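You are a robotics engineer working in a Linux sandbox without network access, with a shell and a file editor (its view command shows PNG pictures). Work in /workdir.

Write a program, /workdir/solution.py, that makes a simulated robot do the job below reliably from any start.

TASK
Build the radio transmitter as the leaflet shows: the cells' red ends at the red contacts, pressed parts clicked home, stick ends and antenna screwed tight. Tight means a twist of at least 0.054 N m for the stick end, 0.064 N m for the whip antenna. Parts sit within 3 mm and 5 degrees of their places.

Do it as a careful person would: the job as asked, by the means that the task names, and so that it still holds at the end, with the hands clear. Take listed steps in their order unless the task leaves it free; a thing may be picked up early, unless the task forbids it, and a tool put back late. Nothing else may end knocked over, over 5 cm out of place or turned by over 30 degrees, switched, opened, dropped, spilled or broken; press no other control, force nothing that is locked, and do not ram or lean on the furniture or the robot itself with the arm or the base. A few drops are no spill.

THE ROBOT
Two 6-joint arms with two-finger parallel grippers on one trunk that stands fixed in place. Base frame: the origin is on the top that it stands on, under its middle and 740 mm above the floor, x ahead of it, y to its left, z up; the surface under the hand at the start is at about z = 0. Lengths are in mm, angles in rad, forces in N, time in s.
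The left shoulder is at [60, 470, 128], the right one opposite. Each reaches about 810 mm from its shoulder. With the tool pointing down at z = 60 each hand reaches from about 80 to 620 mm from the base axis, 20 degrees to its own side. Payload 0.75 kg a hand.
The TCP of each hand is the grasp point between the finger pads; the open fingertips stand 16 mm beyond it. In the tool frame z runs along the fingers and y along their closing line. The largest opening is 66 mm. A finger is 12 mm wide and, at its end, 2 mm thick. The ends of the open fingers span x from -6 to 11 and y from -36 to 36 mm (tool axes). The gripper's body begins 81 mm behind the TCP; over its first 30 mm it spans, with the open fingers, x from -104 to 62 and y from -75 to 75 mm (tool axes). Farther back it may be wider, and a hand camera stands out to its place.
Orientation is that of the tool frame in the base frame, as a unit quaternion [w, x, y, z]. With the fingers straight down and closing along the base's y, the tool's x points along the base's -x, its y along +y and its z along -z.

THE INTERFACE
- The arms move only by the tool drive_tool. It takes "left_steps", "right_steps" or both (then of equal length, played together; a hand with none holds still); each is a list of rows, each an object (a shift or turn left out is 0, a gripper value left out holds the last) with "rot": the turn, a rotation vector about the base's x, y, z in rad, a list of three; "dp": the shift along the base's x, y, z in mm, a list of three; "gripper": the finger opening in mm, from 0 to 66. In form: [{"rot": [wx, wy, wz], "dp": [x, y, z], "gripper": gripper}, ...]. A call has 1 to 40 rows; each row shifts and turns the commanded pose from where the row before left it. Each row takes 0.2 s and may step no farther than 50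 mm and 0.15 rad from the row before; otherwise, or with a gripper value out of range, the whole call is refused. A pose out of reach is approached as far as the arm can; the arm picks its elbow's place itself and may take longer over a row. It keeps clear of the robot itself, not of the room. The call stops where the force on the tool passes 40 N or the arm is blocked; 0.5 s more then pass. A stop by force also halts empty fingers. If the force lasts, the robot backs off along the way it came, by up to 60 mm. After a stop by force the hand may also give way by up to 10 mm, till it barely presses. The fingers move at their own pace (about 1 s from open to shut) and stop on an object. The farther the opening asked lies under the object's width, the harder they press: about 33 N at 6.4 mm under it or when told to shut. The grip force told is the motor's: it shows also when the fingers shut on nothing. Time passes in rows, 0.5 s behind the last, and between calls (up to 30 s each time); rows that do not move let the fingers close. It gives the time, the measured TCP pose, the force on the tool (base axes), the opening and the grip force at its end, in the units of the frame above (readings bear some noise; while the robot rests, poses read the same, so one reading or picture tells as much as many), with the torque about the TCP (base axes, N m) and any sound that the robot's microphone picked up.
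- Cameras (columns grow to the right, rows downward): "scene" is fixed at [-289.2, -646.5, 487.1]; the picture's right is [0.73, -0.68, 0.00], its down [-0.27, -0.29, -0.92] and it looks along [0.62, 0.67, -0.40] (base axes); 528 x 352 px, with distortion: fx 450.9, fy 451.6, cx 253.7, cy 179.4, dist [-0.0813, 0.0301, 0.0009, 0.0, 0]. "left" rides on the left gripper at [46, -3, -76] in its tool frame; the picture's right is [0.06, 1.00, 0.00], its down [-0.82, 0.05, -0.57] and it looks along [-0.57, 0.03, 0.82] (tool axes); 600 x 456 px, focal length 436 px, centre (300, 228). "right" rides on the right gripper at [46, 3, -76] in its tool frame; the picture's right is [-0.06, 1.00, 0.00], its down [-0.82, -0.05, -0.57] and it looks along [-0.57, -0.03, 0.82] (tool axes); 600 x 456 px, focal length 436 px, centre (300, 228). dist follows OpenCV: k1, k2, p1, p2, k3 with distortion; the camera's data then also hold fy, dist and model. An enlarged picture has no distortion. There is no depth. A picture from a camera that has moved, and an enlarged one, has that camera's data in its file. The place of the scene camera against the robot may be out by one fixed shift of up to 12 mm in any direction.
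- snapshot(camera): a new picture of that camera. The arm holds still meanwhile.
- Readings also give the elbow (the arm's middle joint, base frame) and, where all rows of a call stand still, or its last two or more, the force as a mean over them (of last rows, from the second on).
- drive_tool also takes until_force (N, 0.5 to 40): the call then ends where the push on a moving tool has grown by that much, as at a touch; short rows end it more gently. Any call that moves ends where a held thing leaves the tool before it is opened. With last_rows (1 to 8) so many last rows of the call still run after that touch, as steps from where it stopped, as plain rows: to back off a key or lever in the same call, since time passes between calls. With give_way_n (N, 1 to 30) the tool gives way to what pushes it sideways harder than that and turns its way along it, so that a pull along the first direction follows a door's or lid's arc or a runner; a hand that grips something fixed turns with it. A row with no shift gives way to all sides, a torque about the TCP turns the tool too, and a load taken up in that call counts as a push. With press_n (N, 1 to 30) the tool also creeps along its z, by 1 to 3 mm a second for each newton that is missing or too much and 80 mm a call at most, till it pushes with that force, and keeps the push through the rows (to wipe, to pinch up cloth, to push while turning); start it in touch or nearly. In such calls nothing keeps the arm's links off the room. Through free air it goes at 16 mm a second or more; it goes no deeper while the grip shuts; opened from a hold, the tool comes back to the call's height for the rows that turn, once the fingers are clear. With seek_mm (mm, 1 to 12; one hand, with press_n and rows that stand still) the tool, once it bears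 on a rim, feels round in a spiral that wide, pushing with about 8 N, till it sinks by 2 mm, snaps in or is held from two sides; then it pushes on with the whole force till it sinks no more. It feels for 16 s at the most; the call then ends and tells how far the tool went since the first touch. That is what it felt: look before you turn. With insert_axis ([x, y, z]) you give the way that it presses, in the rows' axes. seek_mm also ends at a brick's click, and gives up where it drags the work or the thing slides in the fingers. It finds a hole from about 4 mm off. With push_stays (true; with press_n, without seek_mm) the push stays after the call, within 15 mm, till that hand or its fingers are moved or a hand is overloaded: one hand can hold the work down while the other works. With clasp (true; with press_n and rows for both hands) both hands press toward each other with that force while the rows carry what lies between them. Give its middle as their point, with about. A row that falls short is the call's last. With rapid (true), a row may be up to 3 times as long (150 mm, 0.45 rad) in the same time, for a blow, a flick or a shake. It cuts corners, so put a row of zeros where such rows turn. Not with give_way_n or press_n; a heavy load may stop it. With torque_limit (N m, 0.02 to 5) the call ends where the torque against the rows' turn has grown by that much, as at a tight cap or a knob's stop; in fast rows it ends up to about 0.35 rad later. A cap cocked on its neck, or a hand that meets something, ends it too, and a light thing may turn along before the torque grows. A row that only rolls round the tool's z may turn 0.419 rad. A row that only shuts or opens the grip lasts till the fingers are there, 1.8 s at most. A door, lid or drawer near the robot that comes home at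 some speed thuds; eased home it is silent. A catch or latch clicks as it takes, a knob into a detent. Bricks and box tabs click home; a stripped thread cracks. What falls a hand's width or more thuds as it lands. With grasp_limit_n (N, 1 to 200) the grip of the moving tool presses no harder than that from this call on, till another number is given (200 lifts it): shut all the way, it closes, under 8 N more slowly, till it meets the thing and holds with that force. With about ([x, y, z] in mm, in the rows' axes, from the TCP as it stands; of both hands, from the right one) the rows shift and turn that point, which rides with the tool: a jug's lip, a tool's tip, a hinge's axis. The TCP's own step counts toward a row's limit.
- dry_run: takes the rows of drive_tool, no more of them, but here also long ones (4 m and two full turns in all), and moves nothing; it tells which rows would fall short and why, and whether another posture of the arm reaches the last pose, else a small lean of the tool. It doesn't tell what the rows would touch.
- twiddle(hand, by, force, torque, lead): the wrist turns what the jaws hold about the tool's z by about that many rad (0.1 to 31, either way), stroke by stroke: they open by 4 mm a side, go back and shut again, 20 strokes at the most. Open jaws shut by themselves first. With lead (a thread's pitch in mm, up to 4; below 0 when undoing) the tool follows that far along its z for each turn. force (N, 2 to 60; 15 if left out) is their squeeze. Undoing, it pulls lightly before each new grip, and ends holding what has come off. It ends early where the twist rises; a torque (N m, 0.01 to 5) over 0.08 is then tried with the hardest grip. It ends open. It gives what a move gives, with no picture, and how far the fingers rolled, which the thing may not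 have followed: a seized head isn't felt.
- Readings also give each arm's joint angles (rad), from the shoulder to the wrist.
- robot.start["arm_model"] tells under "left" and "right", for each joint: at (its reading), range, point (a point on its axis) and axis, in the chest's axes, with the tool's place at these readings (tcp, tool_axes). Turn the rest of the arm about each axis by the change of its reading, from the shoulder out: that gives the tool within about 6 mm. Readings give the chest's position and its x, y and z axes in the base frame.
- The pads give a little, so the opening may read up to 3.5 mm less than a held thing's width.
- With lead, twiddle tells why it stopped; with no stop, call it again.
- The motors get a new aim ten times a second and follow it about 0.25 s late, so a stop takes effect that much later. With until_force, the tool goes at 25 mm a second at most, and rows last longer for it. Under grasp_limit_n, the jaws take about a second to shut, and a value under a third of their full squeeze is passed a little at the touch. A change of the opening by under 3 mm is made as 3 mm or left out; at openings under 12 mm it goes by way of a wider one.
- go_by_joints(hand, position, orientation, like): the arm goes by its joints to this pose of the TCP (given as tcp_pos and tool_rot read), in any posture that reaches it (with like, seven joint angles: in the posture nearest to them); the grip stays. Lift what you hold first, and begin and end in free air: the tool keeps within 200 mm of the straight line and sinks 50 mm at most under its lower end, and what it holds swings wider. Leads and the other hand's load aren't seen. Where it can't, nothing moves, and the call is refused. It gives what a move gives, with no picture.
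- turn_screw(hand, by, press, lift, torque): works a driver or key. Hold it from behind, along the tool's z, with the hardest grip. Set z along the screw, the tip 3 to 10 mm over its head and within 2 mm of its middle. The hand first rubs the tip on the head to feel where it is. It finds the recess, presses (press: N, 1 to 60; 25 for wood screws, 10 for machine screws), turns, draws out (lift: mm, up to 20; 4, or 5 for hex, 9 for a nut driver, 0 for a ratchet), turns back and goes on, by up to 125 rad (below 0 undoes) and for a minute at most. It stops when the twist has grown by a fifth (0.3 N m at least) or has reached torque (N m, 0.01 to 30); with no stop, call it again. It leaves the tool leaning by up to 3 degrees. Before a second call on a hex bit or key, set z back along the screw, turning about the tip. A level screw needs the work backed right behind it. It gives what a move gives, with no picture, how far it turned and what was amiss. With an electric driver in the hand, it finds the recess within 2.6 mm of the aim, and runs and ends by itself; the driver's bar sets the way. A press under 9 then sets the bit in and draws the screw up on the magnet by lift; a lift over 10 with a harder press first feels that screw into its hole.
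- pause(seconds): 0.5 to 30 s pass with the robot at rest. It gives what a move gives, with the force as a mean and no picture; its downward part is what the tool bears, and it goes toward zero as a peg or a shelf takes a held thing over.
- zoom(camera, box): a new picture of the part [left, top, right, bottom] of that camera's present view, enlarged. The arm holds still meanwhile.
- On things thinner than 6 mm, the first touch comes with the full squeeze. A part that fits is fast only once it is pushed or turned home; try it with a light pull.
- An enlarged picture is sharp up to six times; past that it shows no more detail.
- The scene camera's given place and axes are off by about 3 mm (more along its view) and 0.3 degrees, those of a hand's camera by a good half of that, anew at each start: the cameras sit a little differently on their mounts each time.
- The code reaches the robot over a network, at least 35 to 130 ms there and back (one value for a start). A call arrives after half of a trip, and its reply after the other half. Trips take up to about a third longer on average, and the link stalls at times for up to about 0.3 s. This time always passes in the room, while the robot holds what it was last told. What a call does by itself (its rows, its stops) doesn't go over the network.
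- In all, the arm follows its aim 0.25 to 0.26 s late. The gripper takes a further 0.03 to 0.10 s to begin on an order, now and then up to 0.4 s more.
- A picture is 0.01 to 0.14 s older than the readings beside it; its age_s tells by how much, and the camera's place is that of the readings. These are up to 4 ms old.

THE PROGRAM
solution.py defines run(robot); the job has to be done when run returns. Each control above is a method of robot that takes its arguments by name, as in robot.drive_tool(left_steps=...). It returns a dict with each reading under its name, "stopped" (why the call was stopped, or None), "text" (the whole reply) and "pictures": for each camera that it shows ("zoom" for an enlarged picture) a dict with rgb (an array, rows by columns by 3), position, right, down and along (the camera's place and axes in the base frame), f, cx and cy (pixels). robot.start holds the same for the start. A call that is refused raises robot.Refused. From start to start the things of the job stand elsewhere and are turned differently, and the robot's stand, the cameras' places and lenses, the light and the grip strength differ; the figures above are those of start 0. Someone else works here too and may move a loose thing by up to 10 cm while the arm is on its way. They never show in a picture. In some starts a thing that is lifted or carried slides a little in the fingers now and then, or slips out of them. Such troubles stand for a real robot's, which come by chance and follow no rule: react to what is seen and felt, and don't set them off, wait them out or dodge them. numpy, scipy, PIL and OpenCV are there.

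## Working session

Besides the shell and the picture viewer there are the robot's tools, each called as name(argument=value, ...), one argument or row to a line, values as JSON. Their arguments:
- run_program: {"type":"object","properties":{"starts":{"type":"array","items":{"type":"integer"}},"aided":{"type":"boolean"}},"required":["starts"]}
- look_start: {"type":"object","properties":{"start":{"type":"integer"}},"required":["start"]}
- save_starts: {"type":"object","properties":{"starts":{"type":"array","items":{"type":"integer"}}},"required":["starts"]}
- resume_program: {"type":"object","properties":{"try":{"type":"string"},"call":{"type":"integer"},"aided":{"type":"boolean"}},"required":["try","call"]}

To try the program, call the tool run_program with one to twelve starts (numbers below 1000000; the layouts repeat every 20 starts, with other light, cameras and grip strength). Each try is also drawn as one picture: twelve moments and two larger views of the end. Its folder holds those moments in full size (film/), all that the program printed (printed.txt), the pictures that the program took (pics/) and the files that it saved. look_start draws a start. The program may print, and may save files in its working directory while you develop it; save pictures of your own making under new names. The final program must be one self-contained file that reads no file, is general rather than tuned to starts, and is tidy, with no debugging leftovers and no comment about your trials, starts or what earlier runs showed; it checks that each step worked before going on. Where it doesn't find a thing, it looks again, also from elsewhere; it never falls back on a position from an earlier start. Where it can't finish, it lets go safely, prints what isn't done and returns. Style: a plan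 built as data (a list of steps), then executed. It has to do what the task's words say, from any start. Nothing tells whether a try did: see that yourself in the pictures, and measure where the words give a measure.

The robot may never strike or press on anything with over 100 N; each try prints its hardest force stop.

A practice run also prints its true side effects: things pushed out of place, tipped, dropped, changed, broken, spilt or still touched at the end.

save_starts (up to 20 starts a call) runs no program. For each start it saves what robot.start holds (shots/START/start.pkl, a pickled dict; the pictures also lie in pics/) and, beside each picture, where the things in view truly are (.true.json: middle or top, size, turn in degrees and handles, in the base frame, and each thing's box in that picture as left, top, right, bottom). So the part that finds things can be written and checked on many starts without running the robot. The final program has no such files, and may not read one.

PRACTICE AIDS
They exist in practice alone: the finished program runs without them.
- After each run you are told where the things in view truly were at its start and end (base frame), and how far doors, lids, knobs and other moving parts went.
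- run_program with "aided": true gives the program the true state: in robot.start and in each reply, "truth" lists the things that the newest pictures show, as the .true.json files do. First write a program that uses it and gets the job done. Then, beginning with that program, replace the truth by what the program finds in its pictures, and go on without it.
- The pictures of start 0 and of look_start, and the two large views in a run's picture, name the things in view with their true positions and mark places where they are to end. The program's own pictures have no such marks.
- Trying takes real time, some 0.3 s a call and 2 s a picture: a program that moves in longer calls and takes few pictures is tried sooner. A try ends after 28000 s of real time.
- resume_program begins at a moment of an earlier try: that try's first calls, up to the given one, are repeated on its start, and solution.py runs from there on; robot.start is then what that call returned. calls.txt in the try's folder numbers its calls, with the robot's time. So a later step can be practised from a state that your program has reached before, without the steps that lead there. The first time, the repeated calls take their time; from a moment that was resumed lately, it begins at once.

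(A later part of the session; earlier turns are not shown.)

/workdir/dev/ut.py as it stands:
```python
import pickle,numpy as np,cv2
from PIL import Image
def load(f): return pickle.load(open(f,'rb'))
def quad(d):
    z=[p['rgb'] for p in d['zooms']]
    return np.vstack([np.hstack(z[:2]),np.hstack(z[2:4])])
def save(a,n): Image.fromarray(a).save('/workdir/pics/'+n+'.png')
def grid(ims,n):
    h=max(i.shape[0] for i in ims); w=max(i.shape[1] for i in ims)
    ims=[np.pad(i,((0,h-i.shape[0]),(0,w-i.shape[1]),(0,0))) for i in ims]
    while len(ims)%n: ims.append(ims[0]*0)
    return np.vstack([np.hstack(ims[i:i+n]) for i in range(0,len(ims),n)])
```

View /workdir/pics/a.png

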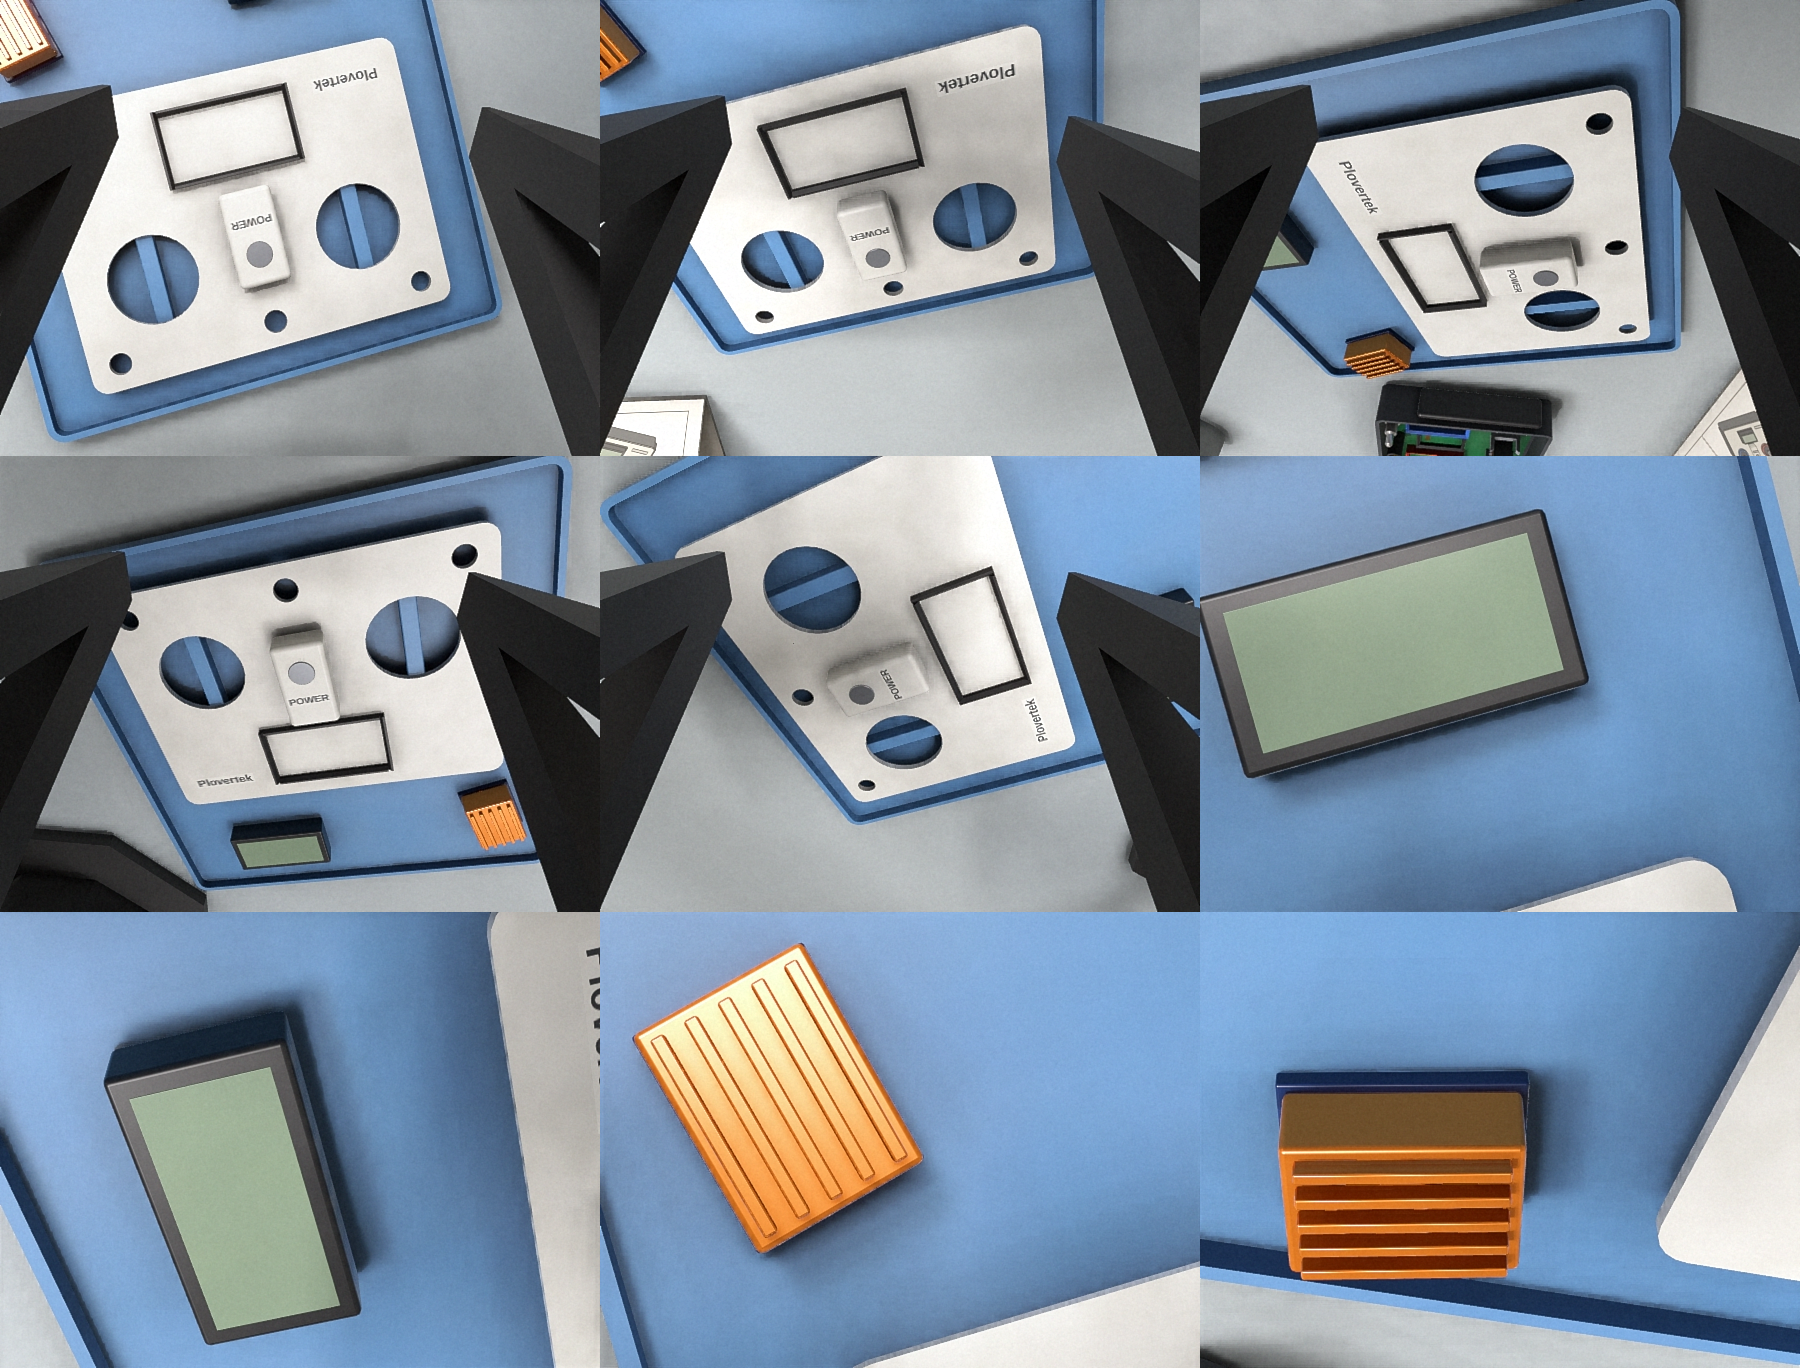

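View /workdir/pics/b.png

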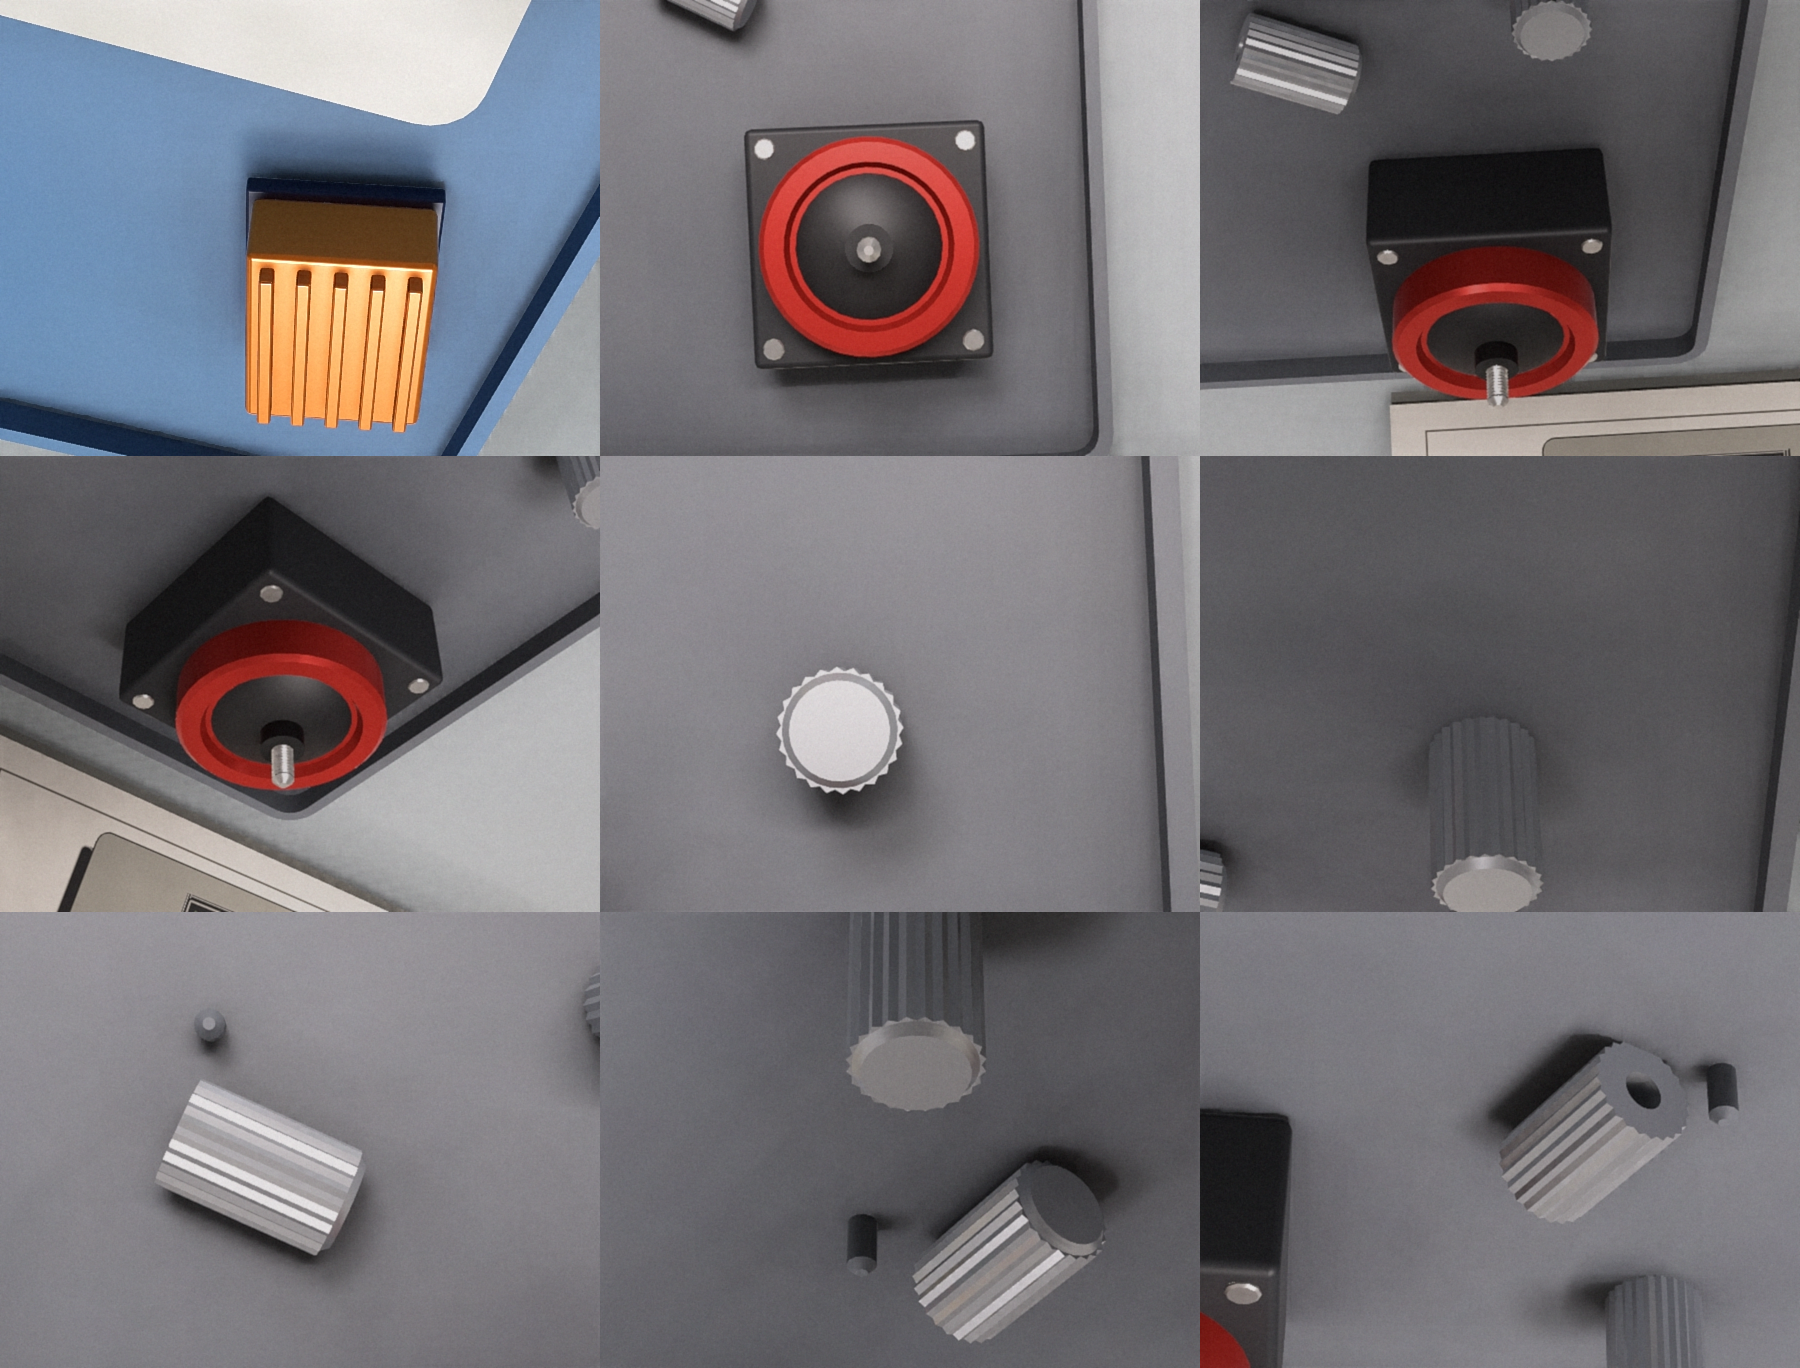

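View /workdir/pics/c.png

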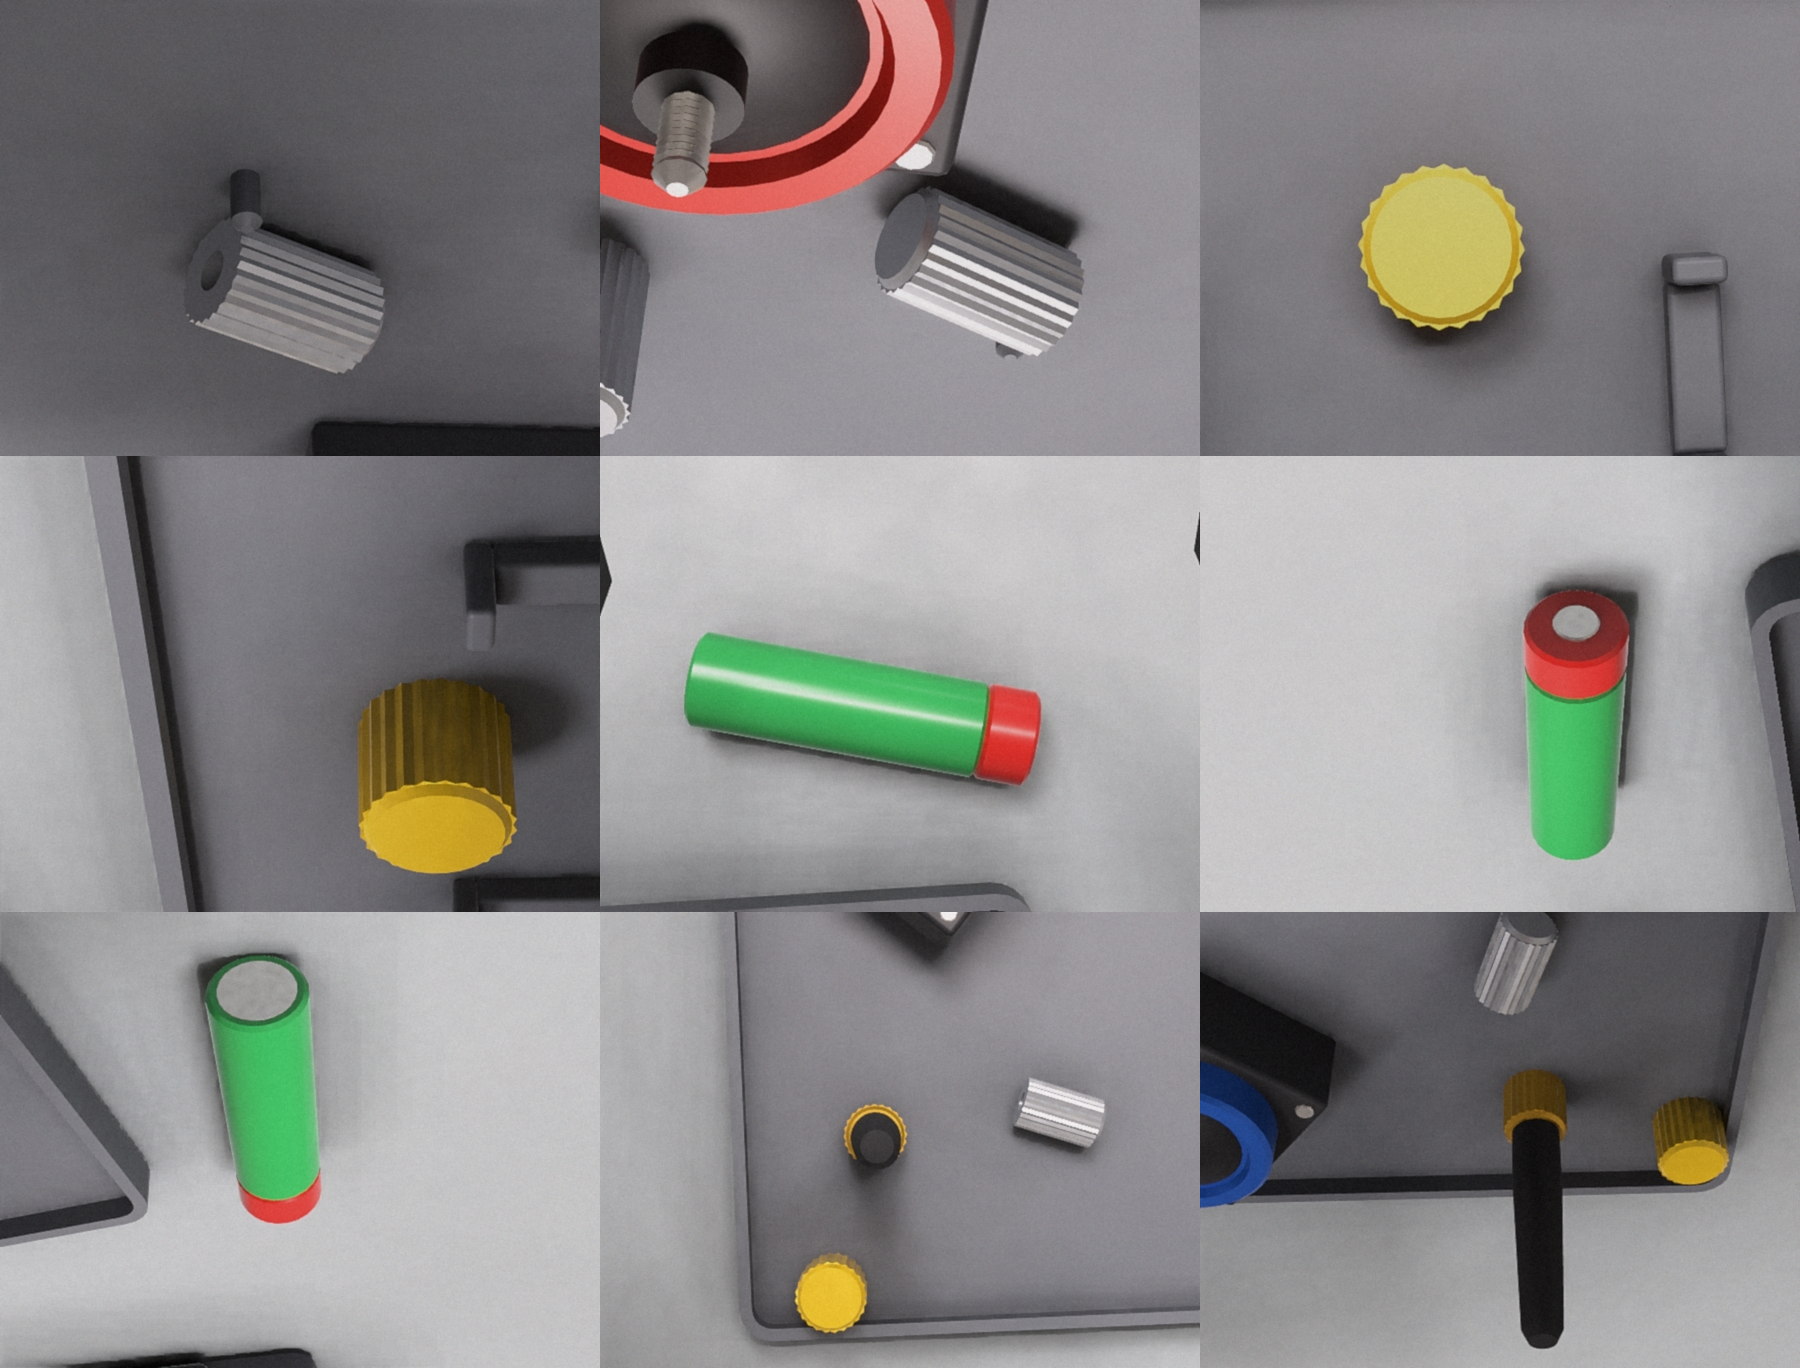

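```bash
cd /workdir/dev; cat > ba0.py <<'E'
from ut import *
from scipy.optimize import least_squares
from scipy.spatial.transform import Rotation as Rot
D='../runs/004_start0/'
V=[load(D+f'case{k}.pkl') for k in range(8)]
# hand-picked (600x456 pictures): red: (-,-)(-,+)(+,+)(+,-) ; blue the same ; shaft tips L,R ; antenna tip
P={
0:{'r++':(233,117),'r+-':(221,212),'r-+':(135,100),'b-+':(317,132),'b++':(408,147),'b+-':(397,238),'b--':(306,223),'sL':(124,68),'sR':(428,123),'a':(282,97)},
1:{'r++':(839-600,139),'r+-':(837-600,230),'r--':(733-600,222),'b-+':(935-600,151),'b+-':(1006-600,243),'b--':(919-600,236),'a':(893-600,162)},
2:{'b++':(1392-1200,119),'b+-':(1508-1200,126),'b--':(1497-1200,224),'b-+':(1392-1200,218),'r++':(1390-1200,290),'r+-':(1481-1200,294),'r--':(1474-1200,358),'r-+':(1390-1200,354),'sR':(1364-1200,132),'sL':(1367-1200,383),'a':(1366-1200,283)},
4:{'b+-':(757-600,667-456),'b--':(851-600,678-456),'b-+':(840-600,772-456),'b++':(743-600,761-456),'r+-':(932-600,690-456),'r--':(1028-600,702-456),'r-+':(1020-600,797-456),'r++':(922-600,786-456),'sR':(726-600,786-456),'sL':(1024-600,826-456),'a':(876-600,803-456)},
5:{'r--':(236,60.5),'r-+':(334,37.5),'r++':(356,136.5),'r+-':(259.5,160.5),'b--':(281.5,248.5),'b-+':(375,226),'b++':(395,318.5),'b+-':(303.5,341.5),'sL':(361,16),'sR':(426,329),'a':(395.5,177.5)},
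6:{'r--':(248,1005-912),'r-+':(360,988-912),'r++':(369,1084-912),'r+-':(272,1098-912),'b--':(289,1163-912),'b-+':(376,1153-912),'b++':(381,1214-912),'b+-':(303,1223-912),'sL':(386,1010-912),'sR':(400,1245-912),'a':(396,1153-912)},
}
def pts(m):
    s,yc,zs,xs,ys,ya,za=m; zt=12
    o={}
    for c,x in(('r',-50),('b',50)):
        for a,sa in(('+',1),('-',-1)):
            for b,sb in(('+',1),('-',-1)): o[c+a+b]=np.array([x+sa*s,yc+sb*s,zt])
    o['sL']=np.array([-xs,ys,zs]);o['sR']=np.array([xs,ys,zs]);o['a']=np.array([0,ya,za]);return o
Rc=Rot.from_euler('z',84,degrees=True).as_matrix(); tc=np.array([273,32,0.])
def cam0(k):
    p=V[k]['pic']; R=np.array([p['right'],p['down'],p['along']])@Rc; C=Rc.T@(p['position']-tc); return R,C
ks=list(P)
def res(x):
    m=x[:7].copy(); o=pts(m); r=[m[1]-15]
    for i,k in enumerate(ks):
        R,C=cam0(k); d=x[7+6*i:13+6*i]; R=R@Rot.from_rotvec(d[:3]).as_matrix().T; C=C+d[3:]
        for n,uv in P[k].items():
            q=R@(o[n]-C); r+=list(436*q[:2]/q[2]+[300,228]-uv)
    return np.array(r)
s=least_squares(res,np.r_[26,15,43,78,52,54,43,np.zeros(6*len(ks))])
print(s.x[:7].round(2),np.abs(s.fun).max().round(2),s.fun.std())
for i,k in enumerate(ks): d=s.x[7+6*i:13+6*i]; print(k,np.degrees(Rc@d[:3]).round(2),(Rc@d[3:]).round(1))
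cams={}
for i,k in enumerate(ks):
    R,C=cam0(k); d=s.x[7+6*i:13+6*i]; cams[k]=(R@Rot.from_rotvec(d[:3]).as_matrix().T,C+d[3:])
pickle.dump(cams,open('cams0.pkl','wb'))
def tri(obs):
    A=np.zeros((3,3));b=np.zeros(3)
    for k,uv in obs.items():
        R,C=cams[k]; d=R.T@np.r_[(np.array(uv)-[300,228])/436,1]; d/=np.linalg.norm(d); M=np.eye(3)-np.outer(d,d); A+=M;b+=M@C
    return np.linalg.solve(A,b).round(1)
def ortho(k,z,S=6):
    R,C=cams[k]; im=quad(V[k]); xs,ys=np.meshgrid(np.arange(-100*S,100*S)/S,-np.arange(-72*S,72*S)/S)
    q=(np.stack([xs,ys,0*xs+z],-1)-C)@R.T; uv=872*q[...,:2]/q[...,2:]+[600,456]-0.5
    return cv2.remap(im,uv[...,0].astype('f'),uv[...,1].astype('f'),cv2.INTER_LINEAR)
if __name__=='__main__':
  for z in range(2,34,1):
    o=[cv2.GaussianBlur(cv2.cvtColor(ortho(k,z,3),cv2.COLOR_RGB2GRAY).astype('f'),(0,0),1) for k in (0,3 if 0 else 4,5,6,2,1)]
    g=[np.hypot(*np.gradient(np.log(a+10))) for a in o]; g=[np.minimum(a,.15) for a in g]
    pr=np.prod(g,0)**(1/6)
    print(z,'rim',pr[:30].mean().round(4),pr[-30:].mean().round(4),pr[:,:50].mean().round(4),'cells',pr[290:390,220:380].mean().round(4),'strip',pr[100:160,270:330].mean().round(4))
E
python3 ba0.py
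```

```text
[26.4  15.   37.84 75.15 49.91 49.16 40.26] 3.96 1.2304787872154979
0 [ 3.55 -1.21 -0.81] [ 8.7 -4.8 -9.1]
1 [ 1.85 -2.47 -1.42] [10.7  0.2 -5.1]
2 [ 3.47 -4.32 -1.69] [ 3.9 -8.1  0.5]
4 [ 0.75 -3.86 -1.42] [-1.  -7.2  2.4]
5 [ 2.58 -1.62 -1.51] [  0.8  -0.9 -10.3]
6 [ 1.56 -3.27  0.76] [ 0.7 -1.  -3.7]
2 rim 0.0165 0.0193 0.022 cells 0.0252 strip 0.0355
3 rim 0.0164 0.0199 0.022 cells 0.0256 strip 0.0359
4 rim 0.0161 0.0203 0.0218 cells 0.0259 strip 0.0368
5 rim 0.0158 0.0202 0.0215 cells 0.0267 strip 0.0381
6 rim 0.0155 0.0204 0.0213 cells 0.0272 strip 0.0394
7 rim 0.0156 0.0208 0.0213 cells 0.0273 strip 0.0384
8 rim 0.0162 0.021 0.0216 cells 0.0278 strip 0.0367
9 rim 0.0168 0.0207 0.0217 cells 0.0284 strip 0.0365
10 rim 0.0165 0.0201 0.0215 cells 0.0285 strip 0.036
11 rim 0.015 0.0194 0.021 cells 0.0279 strip 0.0364
12 rim 0.0136 0.019 0.0204 cells 0.0274 strip 0.0366
13 rim 0.0129 0.0185 0.0198 cells 0.0278 strip 0.0356
14 rim 0.0126 0.0181 0.0195 cells 0.0279 strip 0.0343
15 rim 0.0118 0.0178 0.0193 cells 0.0278 strip 0.0344
16 rim 0.0103 0.0179 0.019 cells 0.0277 strip 0.0343
17 rim 0.0093 0.0185 0.0187 cells 0.0282 strip 0.0342
18 rim 0.0093 0.0192 0.0184 cells 0.0287 strip 0.0335
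19 rim 0.0094 0.0195 0.0184 cells 0.0286 strip 0.0326
20 rim 0.0097 0.0193 0.0183 cells 0.0284 strip 0.0324
21 rim 0.0099 0.0191 0.0182 cells 0.0279 strip 0.0326
22 rim 0.0101 0.0189 0.0179 cells 0.0272 strip 0.0326
23 rim 0.0098 0.0187 0.0175 cells 0.0265 strip 0.0322
24 rim 0.0091 0.0185 0.0168 cells 0.0261 strip 0.0312
25 rim 0.0078 0.0189 0.0163 cells 0.026 strip 0.0303
26 rim 0.0064 0.0194 0.0158 cells 0.0256 strip 0.0298
27 rim 0.0053 0.0206 0.0155 cells 0.0245 strip 0.0294
28 rim 0.0046 0.0225 0.0147 cells 0.0239 strip 0.0293
29 rim 0.0044 0.021 0.0139 cells 0.0238 strip 0.0298
30 rim 0.0044 0.0212 0.0129 cells 0.0235 strip 0.0305
31 rim 0.0044 0.0229 0.0118 cells 0.023 strip 0.0307
32 rim 0.0044 0.0215 0.0107 cells 0.0226 strip 0.031
33 rim 0.0044 0.0185 0.0096 cells 0.0225 strip 0.0309
```

```bash
cd /workdir/dev; python3 -c "
from ut import *
from scipy.spatial.transform import Rotation as Rot
for s in range(20):
    d=load(f'../shots/{s}/start.pkl'); o=[]
    for h in ('left','right'):
        p=d['pictures'][h]; q=d[h+'_tool_rot']; R=Rot.from_quat(q[1:]+q[:1]).as_matrix()
        o+=[p['f'],p['cx'],p['cy'],p.get('dist') is not None,p['rgb'].shape[:2],(R.T@(p['position']-d[h+'_tcp_pos'])).round(1),(R.T@p['along']).round(3)]
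    print(s,*o,d['chest position'],d['arm_model']['left']['point'][1])
" | cut -c1-250
python3 -c "
from ba0 import *
save(ortho(5,12),'a')
" >/dev/null
```

```text
0 436.0 300.0 228.0 False (456, 600) [ 46.5  -3.2 -76.4] [-0.574  0.032  0.818] 436.0 300.0 228.0 False (456, 600) [ 46.5   2.6 -76.5] [-0.574 -0.037  0.818] [0.2, -0.1, 127.9] [60.0, 470.0, 0.0]
1 436.0 300.0 228.0 False (456, 600) [ 46.7  -3.4 -76.6] [-0.574  0.033  0.818] 436.0 300.0 228.0 False (456, 600) [ 46.9   2.6 -76.3] [-0.575 -0.034  0.818] [-0.1, -0.0, 128.0] [60.0, 470.0, 0.0]
2 436.0 300.0 228.0 False (456, 600) [ 46.3  -2.3 -76.5] [-0.573  0.033  0.819] 436.0 300.0 228.0 False (456, 600) [ 46.3   2.6 -76.1] [-0.574 -0.034  0.818] [0.1, 0.0, 128.0] [60.0, 470.0, 0.0]
3 436.0 300.0 228.0 False (456, 600) [ 46.   -3.  -76.6] [-0.572  0.036  0.819] 436.0 300.0 228.0 False (456, 600) [ 46.3   2.7 -76.2] [-0.573 -0.033  0.819] [0.0, -0.0, 128.1] [60.0, 470.0, 0.0]
4 436.0 300.0 228.0 False (456, 600) [ 45.8  -2.8 -76.7] [-0.573  0.034  0.819] 436.0 300.0 228.0 False (456, 600) [ 46.2   2.8 -76.1] [-0.573 -0.036  0.819] [-0.1, 0.1, 128.1] [60.0, 470.0, 0.0]
5 436.0 300.0 228.0 False (456, 600) [ 46.8  -3.3 -76.6] [-0.574  0.034  0.818] 436.0 300.0 228.0 False (456, 600) [ 46.4   3.1 -76.3] [-0.574 -0.037  0.818] [-0.1, 0.1, 128.0] [60.0, 470.0, 0.0]
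6 436.0 300.0 228.0 False (456, 600) [ 46.6  -2.6 -76.5] [-0.574  0.033  0.818] 436.0 300.0 228.0 False (456, 600) [ 46.6   3.2 -76. ] [-0.574 -0.037  0.818] [-0.0, -0.0, 128.0] [60.0, 470.0, 0.0]
7 436.0 300.0 228.0 False (456, 600) [ 46.5  -3.2 -76.5] [-0.574  0.034  0.818] 436.0 300.0 228.0 False (456, 600) [ 46.9   2.8 -76.2] [-0.573 -0.036  0.818] [0.0, -0.1, 128.0] [60.0, 470.0, 0.0]
8 436.0 300.0 228.0 False (456, 600) [ 46.9  -2.8 -76.7] [-0.572  0.034  0.819] 436.0 300.0 228.0 False (456, 600) [ 46.4   3.  -76.2] [-0.572 -0.036  0.82 ] [0.1, 0.1, 128.2] [60.0, 470.0, 0.0]
9 436.0 300.0 228.0 False (456, 600) [ 46.6  -2.6 -76.5] [-0.574  0.036  0.818] 436.0 300.0 228.0 False (456, 600) [ 46.3   3.  -76.3] [-0.573 -0.034  0.819] [-0.0, 0.1, 128.1] [60.0, 470.0, 0.0]
10 436.0 300.0 228.0 False (456, 600) [ 46.4  -3.5 -76.5] [-0.574  0.036  0.818] 436.0 300.0 228.0 False (456, 600) [ 46.8   3.2 -76.1] [-0.574 -0.036  0.818] [0.1, -0.1, 128.0] [60.0, 470.0, 0.0]
11 436.0 300.0 228.0 False (456, 600) [ 46.4  -2.8 -76.5] [-0.573  0.035  0.819] 436.0 300.0 228.0 False (456, 600) [ 46.7   2.4 -75.9] [-0.575 -0.033  0.818] [0.1, 0.0, 128.0] [60.0, 470.0, 0.0]
12 436.0 300.0 228.0 False (456, 600) [ 46.9  -2.8 -76.5] [-0.574  0.035  0.818] 436.0 300.0 228.0 False (456, 600) [ 46.9   2.9 -76.2] [-0.573 -0.034  0.818] [-0.1, 0.0, 128.1] [60.0, 470.0, 0.0]
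13 436.0 300.0 228.0 False (456, 600) [ 46.8  -3.5 -76.5] [-0.573  0.035  0.819] 436.0 300.0 228.0 False (456, 600) [ 47.1   2.7 -76.6] [-0.573 -0.034  0.819] [-0.0, 0.0, 128.0] [60.0, 470.0, 0.0]
14 436.0 300.0 228.0 False (456, 600) [ 46.6  -2.8 -76.8] [-0.573  0.034  0.819] 436.0 300.0 228.0 False (456, 600) [ 46.5   3.2 -76.4] [-0.573 -0.036  0.819] [-0.0, 0.2, 128.0] [60.0, 470.0, 0.0]
15 436.0 300.0 228.0 False (456, 600) [ 46.1  -2.6 -76.8] [-0.574  0.035  0.818] 436.0 300.0 228.0 False (456, 600) [ 46.1   3.1 -76.2] [-0.574 -0.036  0.818] [-0.0, 0.1, 127.9] [60.0, 470.0, 0.0]
16 436.0 300.0 228.0 False (456, 600) [ 46.5  -3.  -76.5] [-0.573  0.035  0.819] 436.0 300.0 228.0 False (456, 600) [ 46.6   2.9 -76.1] [-0.573 -0.035  0.819] [-0.1, -0.1, 128.0] [60.0, 470.0, 0.0]
17 436.0 300.0 228.0 False (456, 600) [ 45.9  -2.7 -76.6] [-0.573  0.037  0.819] 436.0 300.0 228.0 False (456, 600) [ 45.7   2.5 -76.2] [-0.573 -0.034  0.819] [-0.1, -0.1, 128.0] [60.0, 470.0, 0.0]
18 436.0 300.0 228.0 False (456, 600) [ 47.   -2.5 -76.5] [-0.575  0.035  0.817] 436.0 300.0 228.0 False (456, 600) [ 46.9   3.3 -76.4] [-0.574 -0.035  0.818] [0.0, 0.1, 128.0] [60.0, 470.0, 0.0]
19 436.0 300.0 228.0 False (456, 600) [ 46.5  -3.3 -76.6] [-0.573  0.035  0.819] 436.0 300.0 228.0 False (456, 600) [ 46.8   2.8 -76.2] [-0.576 -0.036  0.817] [0.1, -0.1, 128.0] [60.0, 470.0, 0.0]
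```

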